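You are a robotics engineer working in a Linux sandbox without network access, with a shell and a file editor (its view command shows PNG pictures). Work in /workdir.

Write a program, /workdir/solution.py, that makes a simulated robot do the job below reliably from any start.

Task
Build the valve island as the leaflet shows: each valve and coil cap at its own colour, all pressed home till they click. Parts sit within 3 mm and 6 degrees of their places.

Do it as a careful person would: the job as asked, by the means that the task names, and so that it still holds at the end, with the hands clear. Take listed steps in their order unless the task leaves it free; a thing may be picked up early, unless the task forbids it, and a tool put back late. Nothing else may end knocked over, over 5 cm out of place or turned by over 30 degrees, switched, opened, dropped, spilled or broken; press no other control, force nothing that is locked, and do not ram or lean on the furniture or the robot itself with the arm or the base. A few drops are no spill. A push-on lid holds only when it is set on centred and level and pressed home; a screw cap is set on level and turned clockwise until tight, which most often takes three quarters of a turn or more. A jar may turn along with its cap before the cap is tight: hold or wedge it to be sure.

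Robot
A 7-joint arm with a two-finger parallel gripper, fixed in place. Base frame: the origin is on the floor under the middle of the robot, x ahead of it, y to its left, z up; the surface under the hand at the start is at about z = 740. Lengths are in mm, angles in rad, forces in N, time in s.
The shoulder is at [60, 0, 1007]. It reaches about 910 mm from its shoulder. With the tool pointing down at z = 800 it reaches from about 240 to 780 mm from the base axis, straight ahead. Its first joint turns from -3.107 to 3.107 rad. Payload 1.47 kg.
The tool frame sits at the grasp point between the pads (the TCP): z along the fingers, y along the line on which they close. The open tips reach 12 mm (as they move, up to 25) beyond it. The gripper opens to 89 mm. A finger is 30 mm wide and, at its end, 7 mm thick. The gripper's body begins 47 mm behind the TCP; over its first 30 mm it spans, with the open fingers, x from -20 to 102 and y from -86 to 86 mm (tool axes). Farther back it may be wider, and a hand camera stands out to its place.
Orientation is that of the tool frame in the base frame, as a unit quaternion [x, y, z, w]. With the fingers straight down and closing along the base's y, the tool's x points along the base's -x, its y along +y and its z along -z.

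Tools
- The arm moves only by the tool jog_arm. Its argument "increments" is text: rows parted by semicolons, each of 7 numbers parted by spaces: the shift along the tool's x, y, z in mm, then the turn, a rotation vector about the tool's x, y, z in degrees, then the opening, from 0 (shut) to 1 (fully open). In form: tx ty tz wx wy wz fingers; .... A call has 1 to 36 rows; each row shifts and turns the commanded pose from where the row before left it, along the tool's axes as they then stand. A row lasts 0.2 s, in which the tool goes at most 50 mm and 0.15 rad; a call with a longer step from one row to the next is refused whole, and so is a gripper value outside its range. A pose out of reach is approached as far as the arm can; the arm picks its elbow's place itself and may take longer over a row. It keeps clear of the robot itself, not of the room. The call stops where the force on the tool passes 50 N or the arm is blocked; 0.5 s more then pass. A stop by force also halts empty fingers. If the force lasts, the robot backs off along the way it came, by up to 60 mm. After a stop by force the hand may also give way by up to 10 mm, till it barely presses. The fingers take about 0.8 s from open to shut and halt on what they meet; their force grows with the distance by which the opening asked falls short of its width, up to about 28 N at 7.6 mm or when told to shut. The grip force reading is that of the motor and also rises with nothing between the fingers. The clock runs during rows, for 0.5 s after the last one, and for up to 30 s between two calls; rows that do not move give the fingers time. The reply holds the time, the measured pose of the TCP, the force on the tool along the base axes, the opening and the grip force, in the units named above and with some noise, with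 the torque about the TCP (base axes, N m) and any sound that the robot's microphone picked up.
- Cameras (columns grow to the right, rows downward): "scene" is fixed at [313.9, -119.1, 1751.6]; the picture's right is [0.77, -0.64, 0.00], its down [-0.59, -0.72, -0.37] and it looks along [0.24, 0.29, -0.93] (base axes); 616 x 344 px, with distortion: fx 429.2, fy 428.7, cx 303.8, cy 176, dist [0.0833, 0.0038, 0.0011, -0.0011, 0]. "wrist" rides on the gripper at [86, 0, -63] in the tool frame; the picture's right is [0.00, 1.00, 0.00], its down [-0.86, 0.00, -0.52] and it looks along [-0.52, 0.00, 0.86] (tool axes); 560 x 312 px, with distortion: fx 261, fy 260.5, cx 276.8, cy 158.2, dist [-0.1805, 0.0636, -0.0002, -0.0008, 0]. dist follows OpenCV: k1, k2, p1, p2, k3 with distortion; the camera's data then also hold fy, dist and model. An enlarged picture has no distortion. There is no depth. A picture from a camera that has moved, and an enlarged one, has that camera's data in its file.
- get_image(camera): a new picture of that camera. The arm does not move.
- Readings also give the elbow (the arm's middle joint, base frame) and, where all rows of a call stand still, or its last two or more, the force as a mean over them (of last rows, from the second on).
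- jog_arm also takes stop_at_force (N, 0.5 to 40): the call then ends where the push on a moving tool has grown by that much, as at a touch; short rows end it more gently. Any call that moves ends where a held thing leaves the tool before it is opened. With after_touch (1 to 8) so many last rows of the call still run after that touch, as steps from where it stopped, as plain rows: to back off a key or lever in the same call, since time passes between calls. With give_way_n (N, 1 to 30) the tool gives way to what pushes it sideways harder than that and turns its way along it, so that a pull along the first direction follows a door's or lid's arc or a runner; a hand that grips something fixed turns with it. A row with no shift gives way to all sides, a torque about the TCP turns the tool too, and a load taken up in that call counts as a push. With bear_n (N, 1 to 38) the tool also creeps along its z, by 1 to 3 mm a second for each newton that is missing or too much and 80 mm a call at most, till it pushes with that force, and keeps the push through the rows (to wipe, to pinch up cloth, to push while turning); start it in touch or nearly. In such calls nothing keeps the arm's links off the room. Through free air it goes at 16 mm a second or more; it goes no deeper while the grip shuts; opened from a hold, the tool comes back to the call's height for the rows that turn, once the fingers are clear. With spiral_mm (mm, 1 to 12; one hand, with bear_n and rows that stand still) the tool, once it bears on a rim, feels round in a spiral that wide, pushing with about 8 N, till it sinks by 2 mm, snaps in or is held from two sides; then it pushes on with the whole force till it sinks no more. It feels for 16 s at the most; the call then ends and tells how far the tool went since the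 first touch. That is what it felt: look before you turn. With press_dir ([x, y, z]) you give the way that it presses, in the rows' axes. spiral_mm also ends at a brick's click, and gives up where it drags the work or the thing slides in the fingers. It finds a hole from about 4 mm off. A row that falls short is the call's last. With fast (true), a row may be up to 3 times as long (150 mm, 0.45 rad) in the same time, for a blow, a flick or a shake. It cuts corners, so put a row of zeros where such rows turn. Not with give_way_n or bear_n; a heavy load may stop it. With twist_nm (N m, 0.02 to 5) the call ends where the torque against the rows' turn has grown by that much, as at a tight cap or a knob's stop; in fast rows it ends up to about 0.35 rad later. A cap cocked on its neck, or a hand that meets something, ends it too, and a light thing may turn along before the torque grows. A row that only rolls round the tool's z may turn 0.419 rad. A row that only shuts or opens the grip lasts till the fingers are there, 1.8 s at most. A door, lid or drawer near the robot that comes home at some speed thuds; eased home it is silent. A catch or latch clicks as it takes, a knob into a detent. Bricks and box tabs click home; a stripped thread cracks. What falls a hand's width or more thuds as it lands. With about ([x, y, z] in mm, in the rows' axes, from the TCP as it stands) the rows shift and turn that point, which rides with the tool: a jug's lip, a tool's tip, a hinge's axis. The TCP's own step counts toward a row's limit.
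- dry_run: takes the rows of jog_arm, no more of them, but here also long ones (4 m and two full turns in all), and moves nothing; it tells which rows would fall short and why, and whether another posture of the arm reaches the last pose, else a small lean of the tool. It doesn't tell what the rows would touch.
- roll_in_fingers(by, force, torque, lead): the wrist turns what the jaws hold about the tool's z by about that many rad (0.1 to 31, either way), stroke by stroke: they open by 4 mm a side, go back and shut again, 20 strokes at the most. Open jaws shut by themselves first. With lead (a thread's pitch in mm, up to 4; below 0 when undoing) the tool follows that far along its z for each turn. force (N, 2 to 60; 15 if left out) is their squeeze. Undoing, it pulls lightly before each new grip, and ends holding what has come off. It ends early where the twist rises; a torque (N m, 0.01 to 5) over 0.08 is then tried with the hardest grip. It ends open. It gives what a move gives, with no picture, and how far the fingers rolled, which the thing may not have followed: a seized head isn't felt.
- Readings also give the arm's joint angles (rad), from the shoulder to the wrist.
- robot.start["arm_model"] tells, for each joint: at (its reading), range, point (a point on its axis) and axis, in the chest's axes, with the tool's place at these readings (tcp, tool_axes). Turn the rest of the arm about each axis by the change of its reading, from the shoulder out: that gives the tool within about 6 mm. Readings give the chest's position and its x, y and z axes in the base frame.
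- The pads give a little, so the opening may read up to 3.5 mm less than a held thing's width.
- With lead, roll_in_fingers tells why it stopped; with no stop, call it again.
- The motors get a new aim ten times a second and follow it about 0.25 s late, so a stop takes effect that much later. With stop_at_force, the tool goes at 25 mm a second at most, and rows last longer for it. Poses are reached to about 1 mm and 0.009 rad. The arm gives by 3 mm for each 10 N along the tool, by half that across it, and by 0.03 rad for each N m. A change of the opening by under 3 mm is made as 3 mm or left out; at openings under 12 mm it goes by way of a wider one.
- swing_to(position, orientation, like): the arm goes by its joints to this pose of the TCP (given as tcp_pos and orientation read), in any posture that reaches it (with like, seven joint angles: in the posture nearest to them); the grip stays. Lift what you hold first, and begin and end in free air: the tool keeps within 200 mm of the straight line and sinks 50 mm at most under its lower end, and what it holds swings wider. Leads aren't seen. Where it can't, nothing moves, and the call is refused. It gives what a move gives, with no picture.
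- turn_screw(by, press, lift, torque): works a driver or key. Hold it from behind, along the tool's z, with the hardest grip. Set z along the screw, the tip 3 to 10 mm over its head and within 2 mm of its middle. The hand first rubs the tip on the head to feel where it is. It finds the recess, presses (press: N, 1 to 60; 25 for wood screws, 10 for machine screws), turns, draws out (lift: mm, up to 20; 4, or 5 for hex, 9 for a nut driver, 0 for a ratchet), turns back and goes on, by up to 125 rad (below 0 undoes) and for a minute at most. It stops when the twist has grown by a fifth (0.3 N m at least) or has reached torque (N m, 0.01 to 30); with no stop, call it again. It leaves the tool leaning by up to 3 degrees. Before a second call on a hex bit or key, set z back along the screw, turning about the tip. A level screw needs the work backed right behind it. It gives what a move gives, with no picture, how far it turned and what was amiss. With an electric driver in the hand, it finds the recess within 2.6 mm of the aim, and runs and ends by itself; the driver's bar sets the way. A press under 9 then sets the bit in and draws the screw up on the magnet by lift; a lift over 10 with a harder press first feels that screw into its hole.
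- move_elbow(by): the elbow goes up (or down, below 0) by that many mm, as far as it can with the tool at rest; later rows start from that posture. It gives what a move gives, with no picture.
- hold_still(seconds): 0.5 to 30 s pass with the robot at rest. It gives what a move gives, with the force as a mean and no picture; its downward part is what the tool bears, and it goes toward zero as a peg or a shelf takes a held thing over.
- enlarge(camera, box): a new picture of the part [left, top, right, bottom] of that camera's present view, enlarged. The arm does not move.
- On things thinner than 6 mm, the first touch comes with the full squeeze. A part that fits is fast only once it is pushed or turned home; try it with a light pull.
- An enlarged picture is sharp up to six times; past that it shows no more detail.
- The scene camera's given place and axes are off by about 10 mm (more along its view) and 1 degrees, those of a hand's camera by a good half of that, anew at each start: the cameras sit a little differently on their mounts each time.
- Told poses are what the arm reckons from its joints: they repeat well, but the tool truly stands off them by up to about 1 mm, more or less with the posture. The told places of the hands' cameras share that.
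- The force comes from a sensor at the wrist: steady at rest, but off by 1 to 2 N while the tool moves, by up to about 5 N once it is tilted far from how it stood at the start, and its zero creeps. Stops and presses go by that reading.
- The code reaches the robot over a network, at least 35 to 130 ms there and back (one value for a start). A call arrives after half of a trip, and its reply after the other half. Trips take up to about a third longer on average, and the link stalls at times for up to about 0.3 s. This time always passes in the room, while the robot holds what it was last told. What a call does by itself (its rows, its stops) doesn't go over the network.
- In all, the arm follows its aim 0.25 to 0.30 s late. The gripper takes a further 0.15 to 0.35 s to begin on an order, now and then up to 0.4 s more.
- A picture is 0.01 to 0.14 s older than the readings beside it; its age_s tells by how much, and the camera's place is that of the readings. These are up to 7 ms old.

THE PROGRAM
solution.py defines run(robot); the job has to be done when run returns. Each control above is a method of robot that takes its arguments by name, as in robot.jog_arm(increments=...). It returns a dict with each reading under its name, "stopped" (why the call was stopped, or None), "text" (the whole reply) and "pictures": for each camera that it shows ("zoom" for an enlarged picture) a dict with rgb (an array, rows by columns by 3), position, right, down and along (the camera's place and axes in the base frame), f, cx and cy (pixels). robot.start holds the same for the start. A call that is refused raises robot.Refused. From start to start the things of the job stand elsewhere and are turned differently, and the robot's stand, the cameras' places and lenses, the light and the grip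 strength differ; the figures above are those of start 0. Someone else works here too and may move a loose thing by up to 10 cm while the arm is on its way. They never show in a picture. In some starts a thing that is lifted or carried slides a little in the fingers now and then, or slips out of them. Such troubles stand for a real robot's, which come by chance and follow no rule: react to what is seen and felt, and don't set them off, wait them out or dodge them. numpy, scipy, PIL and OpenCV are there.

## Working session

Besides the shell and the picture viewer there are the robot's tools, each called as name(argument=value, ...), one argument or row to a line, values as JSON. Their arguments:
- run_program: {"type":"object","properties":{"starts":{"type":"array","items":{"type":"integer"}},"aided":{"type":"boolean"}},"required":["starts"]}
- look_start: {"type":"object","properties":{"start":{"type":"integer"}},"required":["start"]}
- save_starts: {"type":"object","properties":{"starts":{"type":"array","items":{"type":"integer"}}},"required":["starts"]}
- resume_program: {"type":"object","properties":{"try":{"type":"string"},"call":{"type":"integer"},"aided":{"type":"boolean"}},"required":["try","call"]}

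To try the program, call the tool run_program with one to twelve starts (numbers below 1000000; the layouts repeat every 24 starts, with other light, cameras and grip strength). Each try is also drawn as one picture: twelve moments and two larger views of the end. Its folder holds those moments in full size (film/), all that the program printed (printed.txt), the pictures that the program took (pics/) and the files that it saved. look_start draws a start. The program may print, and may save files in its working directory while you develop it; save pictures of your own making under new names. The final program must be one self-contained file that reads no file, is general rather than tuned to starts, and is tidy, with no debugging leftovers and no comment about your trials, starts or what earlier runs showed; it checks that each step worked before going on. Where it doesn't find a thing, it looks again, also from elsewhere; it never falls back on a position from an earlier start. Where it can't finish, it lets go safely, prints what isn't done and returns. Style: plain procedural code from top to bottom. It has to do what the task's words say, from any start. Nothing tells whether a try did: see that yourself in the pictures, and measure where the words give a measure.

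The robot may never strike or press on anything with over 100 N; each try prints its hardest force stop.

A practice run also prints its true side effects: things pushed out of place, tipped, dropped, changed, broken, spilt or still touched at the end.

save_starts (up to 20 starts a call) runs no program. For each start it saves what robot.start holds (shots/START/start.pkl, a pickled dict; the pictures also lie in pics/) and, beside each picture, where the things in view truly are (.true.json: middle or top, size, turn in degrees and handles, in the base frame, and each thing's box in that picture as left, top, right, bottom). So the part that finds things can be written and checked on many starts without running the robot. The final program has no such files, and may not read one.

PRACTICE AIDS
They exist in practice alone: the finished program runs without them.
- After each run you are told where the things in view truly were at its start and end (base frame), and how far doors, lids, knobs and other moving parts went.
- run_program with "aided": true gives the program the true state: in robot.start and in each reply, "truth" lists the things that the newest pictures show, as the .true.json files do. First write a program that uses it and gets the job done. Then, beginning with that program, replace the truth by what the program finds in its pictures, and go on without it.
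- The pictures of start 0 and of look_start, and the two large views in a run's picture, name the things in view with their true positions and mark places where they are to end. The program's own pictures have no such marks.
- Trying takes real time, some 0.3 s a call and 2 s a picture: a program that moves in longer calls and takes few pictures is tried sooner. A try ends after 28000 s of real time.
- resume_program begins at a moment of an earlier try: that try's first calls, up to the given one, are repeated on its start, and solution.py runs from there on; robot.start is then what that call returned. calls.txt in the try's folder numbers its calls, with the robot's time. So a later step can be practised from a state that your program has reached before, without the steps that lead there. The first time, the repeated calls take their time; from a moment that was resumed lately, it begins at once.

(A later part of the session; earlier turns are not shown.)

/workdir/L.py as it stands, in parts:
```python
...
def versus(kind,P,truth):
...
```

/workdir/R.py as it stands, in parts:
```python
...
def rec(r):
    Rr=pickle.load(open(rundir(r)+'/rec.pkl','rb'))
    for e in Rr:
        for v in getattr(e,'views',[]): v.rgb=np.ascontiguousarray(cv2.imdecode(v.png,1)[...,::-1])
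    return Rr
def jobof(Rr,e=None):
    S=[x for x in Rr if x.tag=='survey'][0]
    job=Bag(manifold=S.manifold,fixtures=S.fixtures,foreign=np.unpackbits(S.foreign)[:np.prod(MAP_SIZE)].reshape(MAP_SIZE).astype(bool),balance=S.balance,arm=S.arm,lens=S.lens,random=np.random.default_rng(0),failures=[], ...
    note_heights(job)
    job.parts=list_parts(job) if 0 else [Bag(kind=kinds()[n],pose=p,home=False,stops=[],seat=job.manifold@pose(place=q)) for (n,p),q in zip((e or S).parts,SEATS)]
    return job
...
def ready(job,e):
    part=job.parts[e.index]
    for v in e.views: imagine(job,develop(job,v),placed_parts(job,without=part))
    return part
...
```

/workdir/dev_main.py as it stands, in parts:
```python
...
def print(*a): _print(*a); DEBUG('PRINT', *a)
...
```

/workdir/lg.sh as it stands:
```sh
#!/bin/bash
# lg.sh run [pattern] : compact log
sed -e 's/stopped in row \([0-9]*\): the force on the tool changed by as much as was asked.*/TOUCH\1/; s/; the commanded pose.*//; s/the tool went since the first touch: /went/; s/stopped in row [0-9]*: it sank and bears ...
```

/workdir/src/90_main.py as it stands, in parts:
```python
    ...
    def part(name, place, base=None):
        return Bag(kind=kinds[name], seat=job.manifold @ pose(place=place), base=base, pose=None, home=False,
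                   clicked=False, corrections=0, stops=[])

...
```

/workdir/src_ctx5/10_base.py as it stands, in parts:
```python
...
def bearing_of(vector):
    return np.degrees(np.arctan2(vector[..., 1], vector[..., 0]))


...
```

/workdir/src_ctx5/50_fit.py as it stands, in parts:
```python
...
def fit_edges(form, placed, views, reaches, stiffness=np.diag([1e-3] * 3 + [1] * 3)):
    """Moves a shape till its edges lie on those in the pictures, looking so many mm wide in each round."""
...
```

```bash
cd /workdir && cat > t.py <<'E'
import glob,re
for d in sorted(glob.glob('runs/031*')):
    L=open(d+'/log.txt').read().split('\n')
    for i,l in enumerate(L):
        if re.search('move: (silencer|elbow).* way 0',l) and 'None' not in l:
            out=[re.search(r'lean \S+ w\S+',l)[0]]
            for m in L[i+1:i+60]:
                if 'move:' in m: break
                y=re.search(r'(glance|inspect): (sil|elb).*tilt (\S+) yaw (\S+)',m)
                if y: out.append(f'{y[1][:2]} {y[3]} {y[4]}')
                if 'felt' in m: out.append('felt')
                if 'snap' in m and 'reply' in m: out.append('!')
                if 'turned' in m: out.append('turn')
                if 'misfit' in m: out.append('('+m.split()[-2]+')')
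            print(d[-2:],l.split()[0],l.split()[3][:3],' | '.join(out))
E
python3 t.py
```

```text
26 [1190 sil lean 49/45 w12.9 | gl 94/94 56/-127 | in 94/94 51/-130 | (20.6)
26 [1232 sil lean 49/45 w13.4 | gl 94/94 -98/-83 | gl 0/2 -150/150 | ! | in 1/0 -150/150 | (-0.5) | in 95/94 103/95 | (13.3)
26 [1290 sil lean 49/45 w13.4 | gl 94/94 -84/-90 | gl 0/1 150/149 | ! | in 1/0 -153/149 | (-2.9) | in 90/91 101/101 | (-169.5)
26 [1355 elb lean 58/30 w16.1 | gl 88/91 89/89 | gl 0/3 -90/-92 | ! | in 2/0 -92/-92 | (-2.3) | in 1/0 -92/-92 | (-2.1) | in 1/0 -93/-92 | (-2.7)
26 [1471 elb lean 0/0 w28.3 | gl 0/0 -93/-92 | gl 2/1 -90/-89 | felt | ! | in 2/0 -89/-89 | (0.6) | (-1.4) | (-1.0) | (-17.3) | turn | (-0.3) | (-82.1)
27 [602 sil lean 50/45 w13.4 | gl 95/94 -171/1 | gl 0/1 -150/-149 | ! | in 0/0 -26/-149 | (3.5) | in 94/94 -175/178 | (-25.1)
27 [663 sil lean 49/45 w13.4 | gl 94/94 180/-1 | gl 0/1 150/150 | in 94/94 -42/-43 | (-12.4)
27 [690 sil lean 34/60 w12.9 | gl 94/94 -42/-43 | gl 0/1 -90/91 | in 1/0 -89/90 | (0.9) | ! | in 1/0 -89/90 | (0.5) | in 96/94 -9/6 | (80.7)
27 [923 elb lean 44/45 w16.1 | gl 88/91 90/90 | gl 0/3 -90/-92 | ! | in 1/0 -93/-92 | (-2.6) | (1.6) | (1.3) | (-3.3) | (0.4)
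29 [696 sil lean 49/45 w13.3 | gl 94/94 177/180 | in 93/94 165/178 | (14.8)
29 [715 sil lean 63/30 w13.4 | gl 93/94 165/178 | gl 0/1 -150/-157 | ! | in 1/0 -95/-156 | (-5.4) | in 93/94 -33/147 | (-2.7)
29 [777 sil lean 64/30 w13.5 | gl 94/94 -1/180 | gl 0/1 150/152 | in 1/0 154/152 | (4.1) | gl 1/0 154/152 | turn | in 0/0 -93/148 | (-2.9) | ! | in 1/0 148/148 | (-2.3) | in 178/180 79/80 | (169.2)
29 [881 elb lean 60/30 w16.1 | gl 90/91 179/-178 | gl 0/2 -90/-90 | ! | in 1/0 -91/-90 | (-0.6) | (-2.2) | (-0.8) | (0.1) | (0.8)
30 [794 sil lean 48/45 w13.3 | gl 93/94 -8/-37 | gl 0/1 105/8 | in 1/0 133/11 | (28.3) | gl 1/0 133/11 | turn | in 2/0 102/-18 | (-2.7) | ! | in 0/0 164/-18 | (-1.5) | in 94/94 129/-45 | (23.6)
30 [879 sil lean 64/30 w13.5 | gl 94/94 129/-45 | gl 0/3 105/106 | ! | in 1/0 108/105 | (2.6) | in 95/94 0/0 | (134.9)
30 [946 elb lean 50/45 w28.3 | gl 95/94 172/176 | gl 0/1 -135/-130 | ! | in 1/0 -129/-130 | (5.5) | (-0.9) | (-0.1) | (1.3) | (0.1)
39 [552 sil lean 49/45 w13.4 | gl 94/94 180/0 | gl 0/1 -150/-151 | ! | in 0/0 -150/-151 | (-0.4) | in 96/96 -141/49 | (8.7)
39 [609 sil lean 49/45 w13.4 | gl 95/94 0/-180 | gl 0/2 150/150 | ! | in 1/0 153/151 | (2.5) | in 178/180 146/147 | (-123.8)
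39 [671 elb lean 50/45 w28.3 | gl 95/94 -129/-142 | gl 0/1 -90/-85 | ! | in 0/0 -86/-85 | (3.6) | (-1.6) | (-1.4) | (-2.2) | (-0.6)
```

```bash
cd /workdir && ./lg.sh 031_start26 | awk -F'[][]' '($2>=295 && $2<=360) || ($2>=583 && $2<=617)' | grep -v "shut in" | cut -c1-170 | awk '/push/{p=$0;next}{if(p)print p;p="";print}' | head -60; grep -h "inspect: .* valve" -A1 runs/031*/log.txt | grep "misfit.*True" | awk '{print $5}' | sort -n | tr '\n' ' '
```

```text
[295] inspect: yellow valve n3 c0.97 e0.57 err[ 0.4 0.7 -0.3] tilt 90/90 yaw -166/174
[295] misfit: 182.1 -34.4 90.1 -75.6 False
[295] move: yellow valve cost 3.0 axis [0. 1. 0.] lean 30/60 w53.7 open 62.0 way 0 at [ -0. -156. -20.]
[302] glance: yellow valve n1 c0.97 e0.56 err[ 0.7 0.6 -0.5] tilt 90/90 yaw -172/174 near 0.56 far 0.56 moved [ 0.1 -0.1 0.2 -0.1 -0.3 -0. ]
[306] grip: gap 54.0 for 53.7 slack [-0.3 0. -0.2 0. -0. 0. ] F[-0.8, -0.9, 3.3]
[313] glance: yellow valve n1 c0.50 e0.13 err[ -0.1 -13.9 0.6] tilt 0/0 yaw -90/-90 near 0.13 far 0.14 moved [ 0. -0.1 0.1 -0.1 -0.1 -0. ]
[313] PRINT: yellow valve: the part has shifted in the fingers
[329] inspect: yellow valve n3 c0.96 e0.37 err[-1. 0.9 -0.4] tilt 92/90 yaw 14/38
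[329] misfit: 178.1 -34.0 92.3 103.8 False
[329] move: yellow valve cost 5.1 axis [0. 1. 0.] lean 32/60 w53.7 open 62.0 way 0 at [ 2. -172. -19.]
[335] glance: yellow valve n1 c0.97 e0.63 err[-1. -0.3 -0.5] tilt 90/90 yaw 42/38 near 0.42 far 0.63 moved [-1.8 -0.2 1.4 -0.7 2. 1.5] FAR
[339] grip: gap 54.0 for 53.7 slack [-0.1 0. -0.3 0. -0.2 0. ] F[-1.4, -0.7, 2.9]
[344] glance: yellow valve n1 c0.90 e0.59 err[-0.2 0.8 -1.9] tilt 1/2 yaw -91/-91 near 0.51 far 0.59 moved [-1.2 -0.4 0.9 -0.6 1.2 -0.2] FAR
[346] lowered: [ 0.1 -0.2 6.6] F[0.3, -0.7, -1.5] gap 54.0 TOUCH5
[350] push: h 4.8 xy [577.1 144.9] d [-3.1 -1. -9.7] F[-0.7 -0.8 16.3] T[0.27, 0.05, 0.15] rot [ 0.3 -0.1 0. ]
[351] [1.9, -0.3, 12.3] heard: snap
[351] push: h 1.3 xy [576.6 145.1] d [-3.2 -1.4 -8.2] F[ 2. 0. 13.1] T[0.21, 0.03, 0.16] rot [ 0.1 -0.2 -0.1]
[351] pressed: [ 0.1 -0.8 -1.2] F[1.9, -0.3, 12.3] gap 54.0 heard: snap
[360] inspect: yellow valve n3 c0.95 e0.59 err[-0. 0.3 -0.4] tilt 1/1 yaw -90/-90
[360] misfit: 0.1 -0.5 0.8 -0.2 True
[583] inspect: coil n3 c0.87 e0.56 err[-0.2 0.7 -0.1] tilt 89/90 yaw 101/95
[583] misfit: 190.8 -61.2 88.8 -168.9 False
[583] move: coil cost 5.3 axis [0. 1. 0.] lean 59/30 w28.1 open 36.0 way 0 at [ 13. -169. -20.]
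[589] glance: coil n1 c0.84 e0.60 err[-0.1 0.6 -0.2] tilt 89/90 yaw 103/95 near 0.60 far 0.69 moved [ 0. -0.1 0.1 0. -0. -0. ]
[593] grip: gap 27.9 for 28.1 slack [-0.3 -0. 0.2 0. 0.1 0. ] F[-1.0, -0.1, 0.3]
[599] glance: coil n1 c0.95 e0.69 err[-0.2 -0.1 0.6] tilt 0/1 yaw -90/-90 near 0.69 far 0.71 moved [-0.4 -0. -0. -0. 0.2 0. ]
[601] lowered: [-0.3 0.6 27.4] F[-1.1, -0.3, 0.1] gap 27.9 TOUCH8
[603] [-1.4, -0.2, 0.8] went[-0.1, -0.8, -26.9] ; SANK
[603] felt: [0.4 0.4 0.3] F[-1.4, -0.2, 0.8] gap 27.9 went[-0.1, -0.8, -26.9] ; SANK
[604] lowered: [-0.1 0.2 0.2] F[-1.0, -0.3, 0.6] gap 27.9 TOUCH2
[607] push: h 2.7 xy [587.3 179.5] d [-2.1 -0.8 -8.1] F[-2.3 -1. 13.6] T[-0.02, -0.16, 0.04] rot [-0. -0.2 0. ]
[607] pressed: [-0.1 0. 0.2] F[-3.2, -1.2, 12.8] gap 27.9 
[616] inspect: coil n3 c0.85 e0.66 err[ 0.4 -0.1 -0.4] tilt 1/0 yaw -92/-91
[616] misfit: 0.7 -0.4 0.7 -1.9 False
-0.8 -0.6 -0.5 -0.5 -0.5 -0.5 -0.5 -0.4 -0.4 -0.4 -0.3 -0.3 -0.3 -0.1 -0.1 -0.1 -0.0 -0.0 0.1 0.1 0.9 
```

```bash
cd /workdir && cat > t.py <<'E'
from R import *
np.set_printoptions(suppress=True,precision=1,linewidth=200)
for run in ['029_start0','029_start4','029_start11','029_start12']+[f'031_start{s}' for s in (26,27,29,30,39)]:
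    Rr=rec(run); last=None
    for e in Rr:
        if e.tag=='glance' and e.held and e.name in('silencer','elbow') and e.before[2,2]>.95:
            job=jobof(Rr,e); part=ready(job,e); k=part.kind; v=e.views[0]
            t=versus(k,e.pose,e.truth).t; pitch=360/len(k.twins)
            def err(P): return (bearing_of(P[:3,0])-t['yaw']+pitch/2)%pitch-pitch/2
            out=[]
            for s in (1000,100):
                P=fit_edges(k.form,e.pose,[v],(2,1.5,1.2,1,.8,.8),np.diag([8,8,8,2e4,2e4,s])); out.append(f'{err(P):5.1f}')
            print(run,e.call,e.name[:3],f'{err(e.pose):5.1f} ->',*out)
E
python3 t.py; ./lg.sh 031_start27 | awk -F'[][]' '($2>=755 && $2<=925)' | grep "move\|inspect\|set down" | cut -c1-150
```

```text
029_start0 647 sil  -0.2 ->  -0.0   0.3
029_start0 723 sil  -0.0 ->  -0.0  -0.2
029_start0 948 elb  -0.9 ->  -0.8   0.2
029_start4 827 sil  -1.0 ->  -0.9  -0.8
029_start4 888 sil   0.3 ->   0.3   0.1
029_start4 951 elb   1.1 ->   1.5   1.7
029_start11 660 sil  -2.2 ->  -2.2  -2.0
029_start11 705 sil   2.8 ->   2.8   2.6
029_start11 764 elb  -1.0 ->  -0.5   2.5
029_start11 838 elb   0.2 ->   1.8   3.0
029_start11 912 elb   0.0 ->   0.4   0.7
029_start11 935 elb  -0.1 ->  -0.6  -1.5
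029_start12 712 sil   1.1 ->   1.3   2.4
029_start12 776 sil   0.1 ->   0.2   0.5
029_start12 903 elb  -2.0 ->  -1.3  -0.9
031_start26 1246 sil   0.3 ->   0.3  -1.3
031_start26 1304 sil   0.9 ->   0.9   1.0
031_start26 1371 elb   1.9 ->   2.2   2.2
031_start26 1485 elb  -1.2 ->  -1.2  -2.4
031_start27 617 sil  -0.8 ->  -0.6   0.5
031_start27 676 sil   0.2 ->   0.2   0.2
031_start27 712 sil  -0.7 ->  -0.5   0.3
031_start27 770 elb   4.1 ->   2.9   1.4
031_start27 841 elb   5.1 ->   4.7   3.6
031_start27 936 elb   2.1 ->   2.1   1.7
031_start29 729 sil   6.9 ->   6.8   6.6
031_start29 792 sil  -2.1 ->  -2.1  -2.2
031_start29 899 elb  -0.3 ->  -0.3  -0.3
031_start30 810 sil -22.8 -> -22.7 -21.9
031_start30 896 sil  -0.7 ->  -0.7  -2.4
031_start30 961 elb  -4.8 ->  -4.8  -5.2
031_start39 566 sil   1.1 ->   0.9   0.1
031_start39 624 sil   0.0 ->   0.1   1.7
031_start39 685 elb  -5.2 ->  -5.2  -3.0
[755] inspect: elbow n3 c0.89 e0.47 err[1.7 1.7 0.1] tilt 96/94 yaw -9/6
[755] move: elbow cost 13.4 axis [0. 1. 0.] lean 36/60 w28.3 open 42.0 way 1 at [-314. -65. -13.]
[761] glance: elbow n1 c0.92 e0.59 err[1.1 1.1 1.1] tilt 93/94 yaw 8/6 near 0.40 far 0.59 moved [-2.7 1. -0. 0.7 2.7 1.6] FAR
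[770] glance: elbow n1 c0.85 e0.47 err[0.1 0.1 1.3] tilt 3/2 yaw -90/-94 near 0.35 far 0.47 moved [-2.2 -0. -0.1 -0. 3.1 -0. ] FAR
[772] set down at: -0.0
[780] inspect: elbow n3 c0.82 e0.29 err[4.3 5.2 8. ] tilt 91/94 yaw 50/-169
[828] inspect: elbow n3 c0.92 e0.49 err[-0.1 -1. 0.1] tilt 95/94 yaw -169/-169
[828] move: elbow cost 13.1 axis [0. 1. 0.] lean 35/60 w28.3 open 42.0 way 19 at [ -22. -175. -22.]
[832] glance: elbow n1 c0.96 e0.47 err[-0.1 -0.9 0.1] tilt 95/94 yaw -169/-169 near 0.47 far 0.54 moved [-0. 0. -0. 0. 0. 0.]
[841] glance: elbow n1 c0.84 e0.50 err[1.3 0.5 0.7] tilt 0/1 yaw 90/85 near 0.50 far 0.57 moved [ 0.1 0.1 0. 0. -0. 0. ]
[843] set down at: -0.4
[851] inspect: elbow n3 c0.76 e0.21 err[-0.9 -7.5 4.5] tilt 116/94 yaw 175/17
[899] inspect: elbow n3 c0.91 e0.53 err[1. 1.4 0.8] tilt 94/94 yaw 9/17
[899] move: elbow cost 11.4 axis [0. 0. 1.] lean 16/62 w37.0 open 46.0 way 32 at [ 26. -159. -22.]
[903] glance: elbow n1 c0.94 e0.58 err[0.8 1.4 0.9] tilt 94/94 yaw 10/17 near 0.58 far 0.58 moved [-0.2 -0.2 -0.1 -0.1 0. 0.1]
[913] glance: elbow n1 c0.94 e0.55 err[0.1 1. 2.1] tilt 90/91 yaw 90/91 near 0.55 far 0.62 moved [-0.1 -0.1 -0.1 -0. -0. 0. ]
[915] set down at: -2.8
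[923] inspect: elbow n3 c0.87 e0.51 err[0.7 0.4 2.5] tilt 88/91 yaw 90/90
[923] move: elbow cost 3.7 axis [-1. 0. -0.] lean 44/45 w16.1 open 24.0 way 0 at [ -3. -154. -23.]
```

```bash
cd /workdir && ls src && wc -l src/*.py && cat build.sh && free -m
```

```text
10_base.py
15_solids.py
20_kit.py
30_arm.py
35_room.py
40_move.py
45_camera.py
48_paint.py
50_fit.py
55_table.py
60_search.py
70_plan.py
80_handle.py
90_main.py
   83 src/10_base.py
   77 src/15_solids.py
   70 src/20_kit.py
   52 src/30_arm.py
  111 src/35_room.py
  146 src/40_move.py
  206 src/45_camera.py
  109 src/48_paint.py
   58 src/50_fit.py
   94 src/55_table.py
  187 src/60_search.py
  181 src/70_plan.py
  306 src/80_handle.py
  171 src/90_main.py
 1851 total
#!/bin/bash
# build.sh [try call [experiment file]]
cd /workdir; cat src/[0-9]*.py dev_main.py $3 > solution.py; [ -n "$1" ] && echo "RESUME = ('$1', $2)" >> solution.py; python3 -c "import ast;ast.parse(open('solution.py').read())"; wc -l solution.py
               total        used        free      shared  buff/cache   available
Mem:            3984         316        3466          13         426        3667
Swap:              0           0           0
```

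```bash
cd /workdir && cat src/10_base.py src/15_solids.py src/20_kit.py
```

```text
from contextlib import suppress
from functools import cache
from types import SimpleNamespace as Bag

import cv2
import numpy as np
from scipy import ndimage
from scipy.optimize import least_squares
from scipy.spatial import ConvexHull
from scipy.spatial.transform import Rotation

X, Y, Z = np.eye(3)


class Stuck(Exception):
    """A step that did not work out; the caller tries it another way or gives up."""


# ---------------------------------------------------------------- poses (4 x 4 matrices, mm)

def unit(v):
    v = np.asarray(v, float)
    return v / np.maximum(np.linalg.norm(v, axis=-1, keepdims=True), 1e-9)


def pose(rotation=np.eye(3), place=(0, 0, 0)):
    """One pose, or a stack of them, from rotation matrices and places."""
    rotation, place = np.asarray(rotation, float), np.asarray(place, float)
    out = np.zeros(np.broadcast_shapes(rotation.shape[:-2], place.shape[:-1]) + (4, 4))
    out[..., :3, :3], out[..., :3, 3], out[..., 3, 3] = rotation, place, 1
    return out


def turn(axis, degrees):
    return Rotation.from_rotvec(np.radians(degrees)[..., None] * unit(axis)).as_matrix()


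def inverse(p):
    back = np.swapaxes(p[..., :3, :3], -1, -2)
    return pose(back, -(back @ p[..., :3, 3:])[..., 0])


def carry(p, points):
    """Points given in the frame of p (or of each p of a stack), in the outer frame."""
    points = np.asarray(points, float)
    if points.ndim == 1:
        return p[..., :3, :3] @ points + p[..., :3, 3]
    return points @ np.swapaxes(p[..., :3, :3], -1, -2) + p[..., None, :3, 3]


def shifted(p, shift):
    return pose(p[..., :3, :3], p[..., :3, 3] + shift)


def nudged(p, step):
    """p shifted by step[:3] and turned by the rotation vector step[3:], both in its own axes."""
    return p @ pose(Rotation.from_rotvec(step[3:]).as_matrix(), step[:3])


def step_between(a, b):
    """The step with which nudged() takes a to b."""
    d = inverse(a) @ b
    return np.r_[d[:3, 3], Rotation.from_matrix(d[:3, :3]).as_rotvec()]


def frame_along(z, x):
    """The rotation with this z axis whose x axis lies nearest to x."""
    z = unit(z)
    y = unit(np.cross(z, x))
    return np.stack([np.cross(y, z), y, np.broadcast_to(z, y.shape)], axis=-1)


def heading(degrees):
    angle = np.radians(degrees)
    return np.stack([np.cos(angle), np.sin(angle), 0 * angle], axis=-1)


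def bearing_of(vector):
    return np.degrees(np.arctan2(vector[..., 1], vector[..., 0]))


def grid(*axes):
    return np.stack(np.meshgrid(*axes, indexing="ij"), axis=-1).reshape(-1, len(axes)).astype(float)


# ---------------------------------------------------------------- shapes, as unions of convex solids

def solid(corners, material):
    hull = ConvexHull(corners)
    return Bag(corners=hull.points[hull.vertices], hull=hull, material=material, springy=False,
               planes=np.unique(hull.equations.round(5), axis=0))


def block(material, xs, ys, zs):
    return solid(grid(xs, ys, zs), material)


def lathe(material, profile, place=(0, 0, 0), axis=Z, sides=20):
    """A round (or, with six sides, hexagonal) solid from (height, diameter) pairs along an axis."""
    rim = heading(np.arange(sides) * 360 / sides + 90) / 2 * (1.008 if sides > 6 else 1)
    corners = np.concatenate([rim * diameter + Z * height for height, diameter in profile])
    return solid(carry(pose(frame_along(axis, X), place), corners), material)


def depth_inside(body, points):
    return -(points @ body.planes[:, :3].T + body.planes[:, 3]).max(-1)


def shape(solids, spacing):
    """Solids with points spread over their edges and their faces, about spacing apart."""
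    edges, faces = [], []
    for index, body in enumerate(solids):
        hull, normals = body.hull, body.hull.equations[:, :3]
        for f, (triangle, neighbours) in enumerate(zip(hull.simplices, hull.neighbors)):
            for k, g in enumerate(neighbours):
                if g > f and normals[f] @ normals[g] < 0.9999:
                    a, b = hull.points[np.delete(triangle, k)]
                    length = np.linalg.norm(b - a)
                    count = int(np.ceil(length / spacing))
                    edges += [[*(a + (b - a) * (i + 0.5) / count), *unit(b - a), *normals[f], *normals[g],
                               length / count, index] for i in range(count)]
        a, b, c = hull.points[hull.simplices].transpose(1, 0, 2)
        areas = np.cumsum(np.linalg.norm(np.cross(b - a, c - a), axis=1) / 2)
        count = int(np.ceil(areas[-1] / (2 * spacing) ** 2)) + 8
        order = np.arange(count) + 0.5
        f = np.searchsorted(areas, order / count * areas[-1])
        s, t = np.sqrt(order * 0.7548777 % 1)[:, None], (order * 0.5698403 % 1)[:, None]
        points = a[f] + s * (b[f] - a[f] + t * (c[f] - b[f]))
        faces += list(np.c_[points, normals[f], np.full(count, areas[-1] / count), np.full(count, index)])

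    def exposed(rows, outward):
        probes = rows[:, :3] + 0.02 * outward
        return rows[np.max([depth_inside(body, probes) for body in solids], axis=0) < 0]

    edges, faces = np.array(edges), np.array(faces)
    edges, faces = exposed(edges, edges[:, 6:9] + edges[:, 9:12]), exposed(faces, faces[:, 3:6])
    corners = np.concatenate([body.corners for body in solids])
    return Bag(solids=solids, corners=corners, middle=(corners.min(0) + corners.max(0)) / 2,
               radius=np.linalg.norm(corners - (corners.min(0) + corners.max(0)) / 2, axis=1).max(),
               edges=Bag(at=edges[:, :3], along=edges[:, 3:6], sides=edges[:, 6:12].reshape(-1, 2, 3),
                         length=edges[:, 12], solid=edges[:, 13].astype(int)),
               faces=Bag(at=faces[:, :3], normal=faces[:, 3:6], area=faces[:, 6], solid=faces[:, 7].astype(int)))


def ray_span(body, origins, directions):
    """Where rays enter and leave a solid, in multiples of their directions (enter > leave: they miss)."""
    height = origins @ body.planes[:, :3].T + body.planes[:, 3]
    rate = directions @ body.planes[:, :3].T + 1e-9
    t = -height / rate
    return np.where(rate < 0, t, -np.inf).max(-1), np.where(rate > 0, t, np.inf).min(-1)


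def hidden(solids, points, eye):
    """Which of the points are hidden from the eye by one of the solids."""
    toward = unit(eye - points)
    out = np.zeros(len(points), bool)
    for body in solids:
        enter, leave = ray_span(body, points, toward)
        out |= leave > np.maximum(enter, 0) + 0.04
    return out


# ---------------------------------------------------------------- the kit, as drawn in the leaflet
# The manifold's frame: origin on its top face, x to the right, y to the back, z up.
# A part's frame lies likewise when it is seated, with its origin on the face that it sits on.

NOMINAL_TABLE = 740.0
MANIFOLD_HEIGHT = 32.0
STATIONS = {"green": -66.0, "blue": -22.0, "red": 22.0, "yellow": 66.0}
HOLES = np.array([(x, y, 0) for x in STATIONS.values() for y in (-16, 16)]
                 + [(-112, 0, 0), (108, -17, 0), (108, 17, 0)], float)


def peg(diameter, y=0):
    return lathe("brass", [(-9, diameter - 2), (-8, diameter), (1, diameter)], (0, y, 0))


def hole(diameter, z, outward, place=(0, 0, 0)):
    return lathe("hole", [(z - outward, diameter), (z + outward * 0.1, diameter)], place)


def manifold_solids():
    stickers = [block(colour, (x - 20, x + 20), ys, zs) for colour, x in STATIONS.items()
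                for ys, zs in (((-47, -34), (-30, -27.9)), ((-32.1, -31), (-19, -3)))]
    screws = [lathe("steel", [(-30, 9), (-24, 9)], place) for place in grid((-120, 114), (-40, 40), (0,))]
    holes = [hole(diameter, 0, 1, place) for place, diameter in zip(HOLES, [6.5, 10.5] * 4 + [10.5, 8.5, 8.5])]
    return [block("alloy", (-132, 126), (-32, 32), (-31, 0)), block("board", (-132, 126), (-48, 48), (-32, -28)),
            *stickers, *screws, *holes]


def board_solids():
    """The board with rails for the valves, and the one with pins for coils and caps."""
    def posts(diameter, height, places):
        return [lathe("white", [(1, diameter), (height, diameter)], (x, y, 0)) for x, y in places]

    plate = block("board", (-76, 76), (-122, 122), (0, 9))
    rails = [block("white", (x - 3, x + 3), (y - 24, y + 24), (1, 20))
             for x, y in grid((-45.5, -26.5, 26.5, 45.5), (12, -78))]
    return ([plate, *rails, *posts(21, 21, [(0, 94)])],
            [plate, *posts(7.5, 18, grid((-36, 36), (30, 92))), *posts(19, 21, [(0, -90), (50, -90)]),
             *posts(5, 15, [(-50, -32), (0, -32), (50, -32), (-50, -90)])])


def valve_solids(colour):
    return [block(colour, (-11.9, 11.9), (-26.8, 26.8), (0.2, 27.9)), peg(5.5, -16), peg(9.4, 16),
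            lathe("steel", [(26, 8.4), (54.2, 8.4)], (0, 10, 0)),
            lathe("steel", [(54, 6.2), (62.2, 6.2), (63, 4.6)], (0, 10, 0)),
            lathe("brass", [(26, 12.7), (32, 12.7)], (0, -18, 0), sides=6),
            lathe("navy", [(26, 9), (36, 9)], (0, -18, 0)), block("label", (-10, 10), (-26.9, -26), (15, 24))]


def coil_solids():
    blades = [block("steel", (x - 2.3, x + 2.3), (13, 19.5), (z - 0.4, z + 0.4)) for x, z in ((0, 19), (-6, 10), (6, 10))]
    return [block("black", (-12, 12), (-14, 14), (0, 26)), hole(9.6, 26, 1), hole(9.6, 0, -1), *blades,
            block("label", (-10, 10), (-14.1, -13), (9.3, 19))]


def cap_solids(colour):
    return [lathe(colour, [(0, 18.8), (11, 18.8), (14, 15.6)]), hole(6.5, 0, -1)]


def silencer_solids():
    return [peg(8), lathe("brass", [(0, 17.3), (7, 17.3)], sides=6), lathe("bronze", [(6, 14.8), (26, 12), (27, 10)])]


def elbow_solids():
    collet = lathe("navy", [(10, 12), (23, 12)], (0, 0, 19.5), -Y)
    collet.springy = True
    return [peg(10), lathe("brass", [(0, 19.6), (6, 19.6)], sides=6), lathe("black", [(5, 16), (26, 16), (28, 12)]),
            lathe("black", [(0, 13.3), (20.2, 13.3)], (0, 0, 19.5), -Y), collet]
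```

```bash
cd /workdir && cat src/30_arm.py src/35_room.py src/40_move.py
```

```text
# ---------------------------------------------------------------- the arm's kinematics

def read_arm(start):
    model = start["arm_model"]
    chest = pose(np.array(start["chest axes"]).T, start["chest position"])
    axes = unit(np.array(model["axis"]) @ chest[:3, :3].T)
    tool = pose(Rotation.from_matrix(np.array(model["tool_axes"]).T).as_matrix(), model["tcp"])
    return Bag(at=np.array(model["at"]), limits=np.array(model["range"]), axes=axes,
               points=carry(chest, model["point"]), tool=chest @ tool,
               cross=np.array([np.cross(np.eye(3), axis) for axis in axes]))


def arm_frames(arm, joints):
    """A point on each joint, its axis and the tool's pose, for a stack of postures."""
    rotation, place = np.tile(np.eye(3), (len(joints), 1, 1)), np.zeros((len(joints), 3))
    points, axes = [], []
    for j, cross in enumerate(arm.cross):
        points.append(rotation @ arm.points[j] + place)
        axes.append(rotation @ arm.axes[j])
        angle = (joints[:, j] - arm.at[j])[:, None, None]
        rotation = rotation @ (np.eye(3) + np.sin(angle) * cross + (1 - np.cos(angle)) * (cross @ cross))
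        place = points[-1] - rotation @ arm.points[j]
    return np.stack(points, 1), np.stack(axes, 1), pose(rotation, place) @ arm.tool


def solve_joints(arm, goals, joints, swivel=None, margin=1.0, rounds=30):
    """Postures for a stack of tool poses, begun from the given ones, and which of them are good.

    A good posture reaches its pose, is neither stretched out nor leaning back, and has a margin in every joint.
    With swivel, the third joint is drawn toward that angle, which sets the elbow's place.
    """
    joints = np.array(np.broadcast_to(joints, (len(goals), 7)))
    for step in range(rounds):
        points, axes, tool = arm_frames(arm, joints)
        twist = Rotation.from_matrix(goals[:, :3, :3] @ np.swapaxes(tool[:, :3, :3], 1, 2)).as_rotvec()
        error = np.c_[(goals[:, :3, 3] - tool[:, :3, 3]) / 300, twist]
        rates = np.concatenate([np.cross(axes, tool[:, None, :3, 3] - points) / 300, axes], axis=2)
        pull = np.zeros_like(joints)
        if swivel is not None and step < rounds - 4:
            pull[:, 2] = 0.6 * (swivel - joints[:, 2])
        square = np.swapaxes(rates, 1, 2) @ rates
        wanted = error - (pull[:, None] @ rates)[:, 0]
        change = pull + (rates @ np.linalg.solve(square + 0.002 * np.eye(6), wanted[..., None]))[..., 0]
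        joints += change / np.maximum(1, np.abs(change).max(1, keepdims=True) / 0.5)
        joints[:, 1::2] = np.clip(joints[:, 1::2], *arm.limits[1::2].T)
    joints[:, ::2] = (joints[:, ::2] + np.pi) % (2 * np.pi) - np.pi
    room = np.minimum(joints - arm.limits[:, 0], arm.limits[:, 1] - joints).min(1)
    bent = np.linalg.eigvalsh(square)[:, 0]
    good = (np.abs(error).max(1) < 0.002) & (room > 0.15 * margin) & (bent > 0.008 * margin)
    return joints, good & (joints[:, 1] > -0.7)


# ---------------------------------------------------------------- the hand's shape and the room around it

FULL_GAP = 88.8
CLEARANCES = (0, 1, 4, 8, 18, 70)
BARE, TIGHT, ROOMY, BODY, SWING, LINK = range(6)
MAP_CORNER, MAP_SIZE = np.array([-520, -330]), np.array([1160, 640])
SKY = 2000.0
SWING_FLOOR = 60.0


def tip_reach(gap):
    """How far the fingertips stand beyond the TCP. The fingers swing on parallel links."""
    return np.sqrt(55 ** 2 - (gap / 2 - 9) ** 2) - 30.0


@cache
def hand_shape(shut, opened):
    """The hand in the tool's frame, with all that its fingers sweep between two gaps."""
    def slab(side, *outline):
        return solid([(s * x, side * y, z) for x, y, z in outline for s in (-1, 1)], "hand")

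    inner, outer, tip, back = shut / 2, opened / 2, tip_reach(shut), tip_reach(opened) - 38
    fingers = [slab(side, (15, inner, tip), (15, outer + 7, tip), (15, inner, back), (15, outer + 7, back),
                    (9, outer + 13, tip - 9), (9, outer + 18, back)) for side in (-1, 1)]
    links = [slab(side, (14, inner + 2, back), (14, outer + 18, back), (15, outer + 50, back - 24),
                  (15, outer + 50, back - 42), (15, 12, -50), (15, 45, -95))
             for side in (-1, 1)]
    body = [solid([*grid((-22, 22), (-46, 46), (-47,)), *grid((-35, 35), (-50, 50), (-90, -155))], "hand"),
            block("hand", (-55, -30), (-17, 17), (-125, -80)),
            block("hand", (72, 104), (-24, 24), (-100, -61)),
            solid([*grid((72, 104), (-14, 14), (-98,)), *grid((30,), (-14, 14), (-110, -155))], "hand"),
            lathe("hand", [(-155, 90), (-225, 90)], sides=8)]
    fine, rough = shape(fingers, 2.4), shape(links + body, 7)
    fine, rough = [np.concatenate([s.corners, s.edges.at, s.faces.at]) for s in (fine, rough)]
    return Bag(fingers=fingers + links, solids=fingers + links + body, points=np.concatenate([fine, rough]),
               levels=np.repeat([TIGHT, BODY], [len(fine), len(rough)]))


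def footprint(corners, size):
    """The cells of a map that a convex set of corners (given in cells) covers."""
    outline = cv2.convexHull(np.round(corners[:, 1::-1] * 16).astype(np.int32))
    return cv2.fillConvexPoly(np.zeros(size, np.uint8), outline, 1, shift=4)


def height_map(job, things):
    """The heights of things (solids and their pose) in the manifold's frame, in cells of 1 mm."""
    heights = np.full(MAP_SIZE, -MANIFOLD_HEIGHT, np.float32)
    for solids, placed in things:
        to_map = shifted(inverse(job.manifold) @ placed, [*-MAP_CORNER, 0])
        for body in solids:
            corners = carry(to_map, body.corners)
            low, high = np.clip([corners.min(0)[:2], corners.max(0)[:2] + 2], 0, MAP_SIZE).astype(int)
            cells = grid(*map(range, low, high), [0])
            enter, leave = ray_span(body, carry(inverse(to_map), cells), to_map[2, :3])
            window = heights[low[0]:high[0], low[1]:high[1]]
            np.maximum(window, np.where(enter < leave, leave, -np.inf).reshape(window.shape), out=window)
    return heights


def as_room(job, layers):
    return Bag(layers=np.array(layers, np.float32), to_cells=shifted(inverse(job.manifold), [*(0.5 - MAP_CORNER), 0]))


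def make_room(job, heights):
    """A height map, grown by each of the clearances."""
    layers, grown = [], 0
    for clearance in CLEARANCES:
        while grown < clearance:
            step = clearance - grown if clearance - grown > 20 else min(5, clearance - grown)
            form = cv2.MORPH_RECT if step > 20 else cv2.MORPH_ELLIPSE
            heights, grown = cv2.dilate(heights, cv2.getStructuringElement(form, (2 * step + 1,) * 2)), grown + step
        layers.append(heights + clearance)
    layers[SWING] = np.maximum(layers[SWING], SWING_FLOOR)
    return as_room(job, layers)


def placed_parts(job, without=None):
    return [(part.kind.solids, part.pose) for part in job.parts if part.pose is not None and part is not without]


def room_of(job, things):
    """The room with its fixtures, all that is foreign, and these things."""
    return make_room(job, np.maximum(job.standing, height_map(job, things)))


def in_batches(poses, points):
    """For one batch of the poses after the other: its slice, and x, y and z of the points in each of its poses."""
    frames, points = poses[:, :3].astype(np.float32), np.c_[points, np.ones(len(points))].astype(np.float32)
    size = 300000 // len(points) + 1
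    for first in range(0, len(frames), size):
        yield np.s_[first:first + size], np.swapaxes(frames[first:first + size], 0, 1) @ points.T


def intrusion(room, poses, points, levels):
    """For each pose, how far it has to rise till all its points are clear (below 0: they are)."""
    out = np.zeros(len(poses))
    for batch, (x, y, z) in in_batches(room.to_cells @ poses, points):
        x, y = (np.clip(v, 0, size - 1).astype(np.int32) for v, size in zip((x, y), MAP_SIZE))
        out[batch] = (room.layers.take((levels * MAP_SIZE[0] + x) * MAP_SIZE[1] + y) - z).max(1)
    return out


def arm_intrusion(job, room, joints):
    """How far the forearm and the wrist come too near to the room, for a stack of postures."""
    points, _, _ = arm_frames(job.arm, joints)
    elbow, wrist, flange = points[:, 3], points[:, 5], points[:, 6]
    along = [elbow + share * (wrist - elbow) for share in np.linspace(0, 1, 6)] + [flange]
    places = pose(place=np.stack(along, 1).reshape(-1, 3))
    return intrusion(room, places, np.zeros((1, 3)), LINK).reshape(len(joints), -1).max(1)


# ---------------------------------------------------------------- moving

def listen(job, reply):
    """A click, however late it comes, is that of the part last pressed."""
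    if job.pressed and ("snap" in reply["text"] or "click" in reply["text"]):
        job.pressed.clicked = True
    return reply


def note(job, reply):
    """Takes in the readings of a reply."""
    job.tool = pose(Rotation.from_quat(reply["orientation"]).as_matrix(), reply["tcp_pos"])
    job.joints = np.array(reply["joint angles"])
    job.gap, job.force, job.reply = reply["finger_gap"], np.array(reply["contact_force"]), reply
    return listen(job, reply)


def jog(job, steps, **options):
    rows = [[*step[:3], *np.degrees(step[3:]), job.opening] for step in steps]
    text = ";".join(" ".join(f"{value:.4f}" for value in row) for row in rows)
    return note(job, job.robot.jog_arm(increments=text, **options))


def set_gap(job, gap):
    job.opening = float(np.clip(gap / FULL_GAP, 0, 1))
    jog(job, np.zeros((1, 6)))


def glide(job, goal, guard=None, row=30.0):
    """Straight on from the commanded pose to goal. False if a touch of guard newtons ended it early."""
    start, whole = job.aim, step_between(job.aim, goal)
    length = np.linalg.norm(whole[:3])
    count = int(np.clip(max(length / row, np.linalg.norm(whole[3:]) / 0.1) + 1, 1, 36))
    way = [nudged(start, whole * share) for share in np.linspace(0, 1, count + 1)]
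    options = {"stop_at_force": guard} if guard else {}
    stopped = jog(job, [step_between(a, b) for a, b in zip(way, way[1:])], **options)["stopped"]
    share = step_between(start, job.tool)[:3] @ whole[:3] / max(length, 1) ** 2 if stopped else 1
    job.aim = nudged(start, whole * share)
    return not stopped


def postures(job, room, goals):
    """For each tool pose the best posture that keeps off the room, and its cost (inf: there is none)."""
    joints, costs = np.zeros((len(goals), 7)), np.full(len(goals), np.inf)
    bearing = np.arctan2(goals[:, 1, 3], goals[:, 0, 3])
    for swivel in (0, 0.7, -0.7):
        open_ = np.flatnonzero(np.isinf(costs))
        if len(open_):
            seeds = np.tile([0, 0.3, swivel, 1.6, 0, 1.2, 0], (len(open_), 1))
            seeds[:, 0] = bearing[open_] - 0.7 * swivel
            seeds[:, 6] = bearing[open_] - np.arctan2(goals[open_, 0, 1], -goals[open_, 1, 1])
            joints[open_], good = solve_joints(job.arm, goals[open_], seeds, swivel)
            if room is not None:
                good &= arm_intrusion(job, room, joints[open_]) < 0
            costs[open_[good]] = 0.5 * abs(swivel) + 0.02 * (joints[open_[good]][:, [4, 6]] ** 2).sum(1)
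    return joints, costs


def outline(gap, kind=None, in_hand=None):
    """Points on the hand and on a part that it holds, in the tool's frame."""
    points = hand_shape(*[round(gap / 4) * 4] * 2).points
    return points if kind is None else np.concatenate([points, carry(in_hand, kind.rough.faces.at)])


def outline_points(job):
    return outline(job.gap, job.held and job.held.kind, job.in_hand)


def way_is_free(job, start, end):
    """Whether a swing keeps off the room; if it begins too near, it must lead away."""
    joints = np.linspace(start, end, int(np.abs(end - start).max() / 0.025) + 2)
    hand = intrusion(job.room, arm_frames(job.arm, joints)[2], outline_points(job), SWING)
    lifts = np.array([hand, arm_intrusion(job, job.room, joints)])
    return (lifts < np.maximum(np.minimum.accumulate(lifts, axis=1), 0) + 3).all() and lifts[:, -1].max() < 3


def follow(job, poses):
    """Jogs slowly through tool poses, in place of a swing that the arm has refused."""
    for goal in poses:
        if not glide(job, goal, guard=15) or np.linalg.norm(job.tool[:3, 3] - goal[:3, 3]) > 8:
            raise Stuck("the arm cannot get there")


def swing(job, joints, goal=None):
    """Along the straight way in joint space to a posture; in halves where the way is long or strays far."""
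    way = arm_frames(job.arm, np.linspace(job.joints, joints, 15))[2]
    places, goal = way[:, :3, 3], way[-1] if goal is None else goal
    stray = np.linalg.norm(places - np.linspace(places[0], places[-1], 15), axis=1).max()
    sag = min(places[0, 2], places[-1, 2]) - places[:, 2].min()
    if stray > 130 or sag > 30 or np.abs(joints - job.joints).max() > 2.8:
        swing(job, (job.joints + joints) / 2)
        way = arm_frames(job.arm, np.linspace(job.joints, joints, 15))[2]
    try:
        reply = job.robot.swing_to(position=goal[:3, 3].tolist(), like=joints.tolist(),
                                   orientation=Rotation.from_matrix(goal[:3, :3]).as_quat().tolist())
    except job.robot.Refused as refusal:
        DEBUG('refused', job.joints, joints)
        if job.held is None:
            raise Stuck(f"a swing was refused: {refusal}")
        return follow(job, [*way[2:-1:2], goal])
    job.aim = goal
    if note(job, reply)["stopped"]:
        job.aim = job.tool
        raise Stuck(f"a swing was stopped: {reply['stopped']}")


def travel(job, goal, joints):
    """Through free air to a tool pose and its posture, by the lowest way that keeps off the room."""
    def detours(tool, posture):
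        inward = -unit(tool[:3, 3] * [1, 1, 0]) * max(0, np.linalg.norm(tool[:2, 3]) - 450)
        poses = shifted(tool, np.array([50 * Z, 110 * Z, 60 * Z + inward / 2, 180 * Z + inward]))
        found, good = solve_joints(job.arm, poses, posture, margin=0.4)
        return [(0, [])] + [(k + 1, [found[k]]) for k in np.flatnonzero(good)]

    high_up = pose(frame_along(-Z, heading(np.arange(0, 360, 90))), carry(job.manifold, [0, -170, 220]))
    middles = [(0, [])] + [(5, [posture]) for posture in postures(job, None, high_up)[0]]
    firsts, lasts = detours(job.tool, job.joints), detours(goal, joints)
    ways = [(a + b + c, [job.joints, *first, *middle, *last, joints])
            for a, first in firsts for b, middle in middles for c, last in lasts]
    is_free = cache(lambda start, end: way_is_free(job, np.array(start), np.array(end)))
    for _, way in sorted(ways, key=lambda entry: entry[0]):
        if all(is_free(tuple(a), tuple(b)) for a, b in zip(way, way[1:])):
            for posture in way[1:-1]:
                swing(job, posture)
            return swing(job, joints, goal)
    DEBUG('no way', job.joints.round(2).tolist(), joints.round(2).tolist())
    raise Stuck("no free way leads there")


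def way_out(job, tool, points):
    """How the hand gets from a low pose into free air: straight up, then off a wall if need be.

    Gives these two poses and the posture at the last one, or None if the arm cannot do it.
    """
    inward = unit((carry(job.manifold, [0, -200, 0]) - tool[:3, 3]) * [1, 1, 0])
    low, cost = postures(job, job.room, tool[None])
    for away in (0, 15, 30, 60) if np.isfinite(cost[0]) else ():
        poses = shifted(tool, away * inward + np.arange(0, 200, 5)[:, None] * Z)
        for entry in poses[intrusion(job.room, poses, points, SWING) < -2][:9:4]:
            above = shifted(entry, -away * inward)
            joints, good = solve_joints(job.arm, np.array([above, entry]), low[0], margin=0.4)
            if good.all() and arm_intrusion(job, job.room, joints[1:])[0] < 0:
                return Bag(above=above, entry=entry, joints=joints[1])
    return None
```

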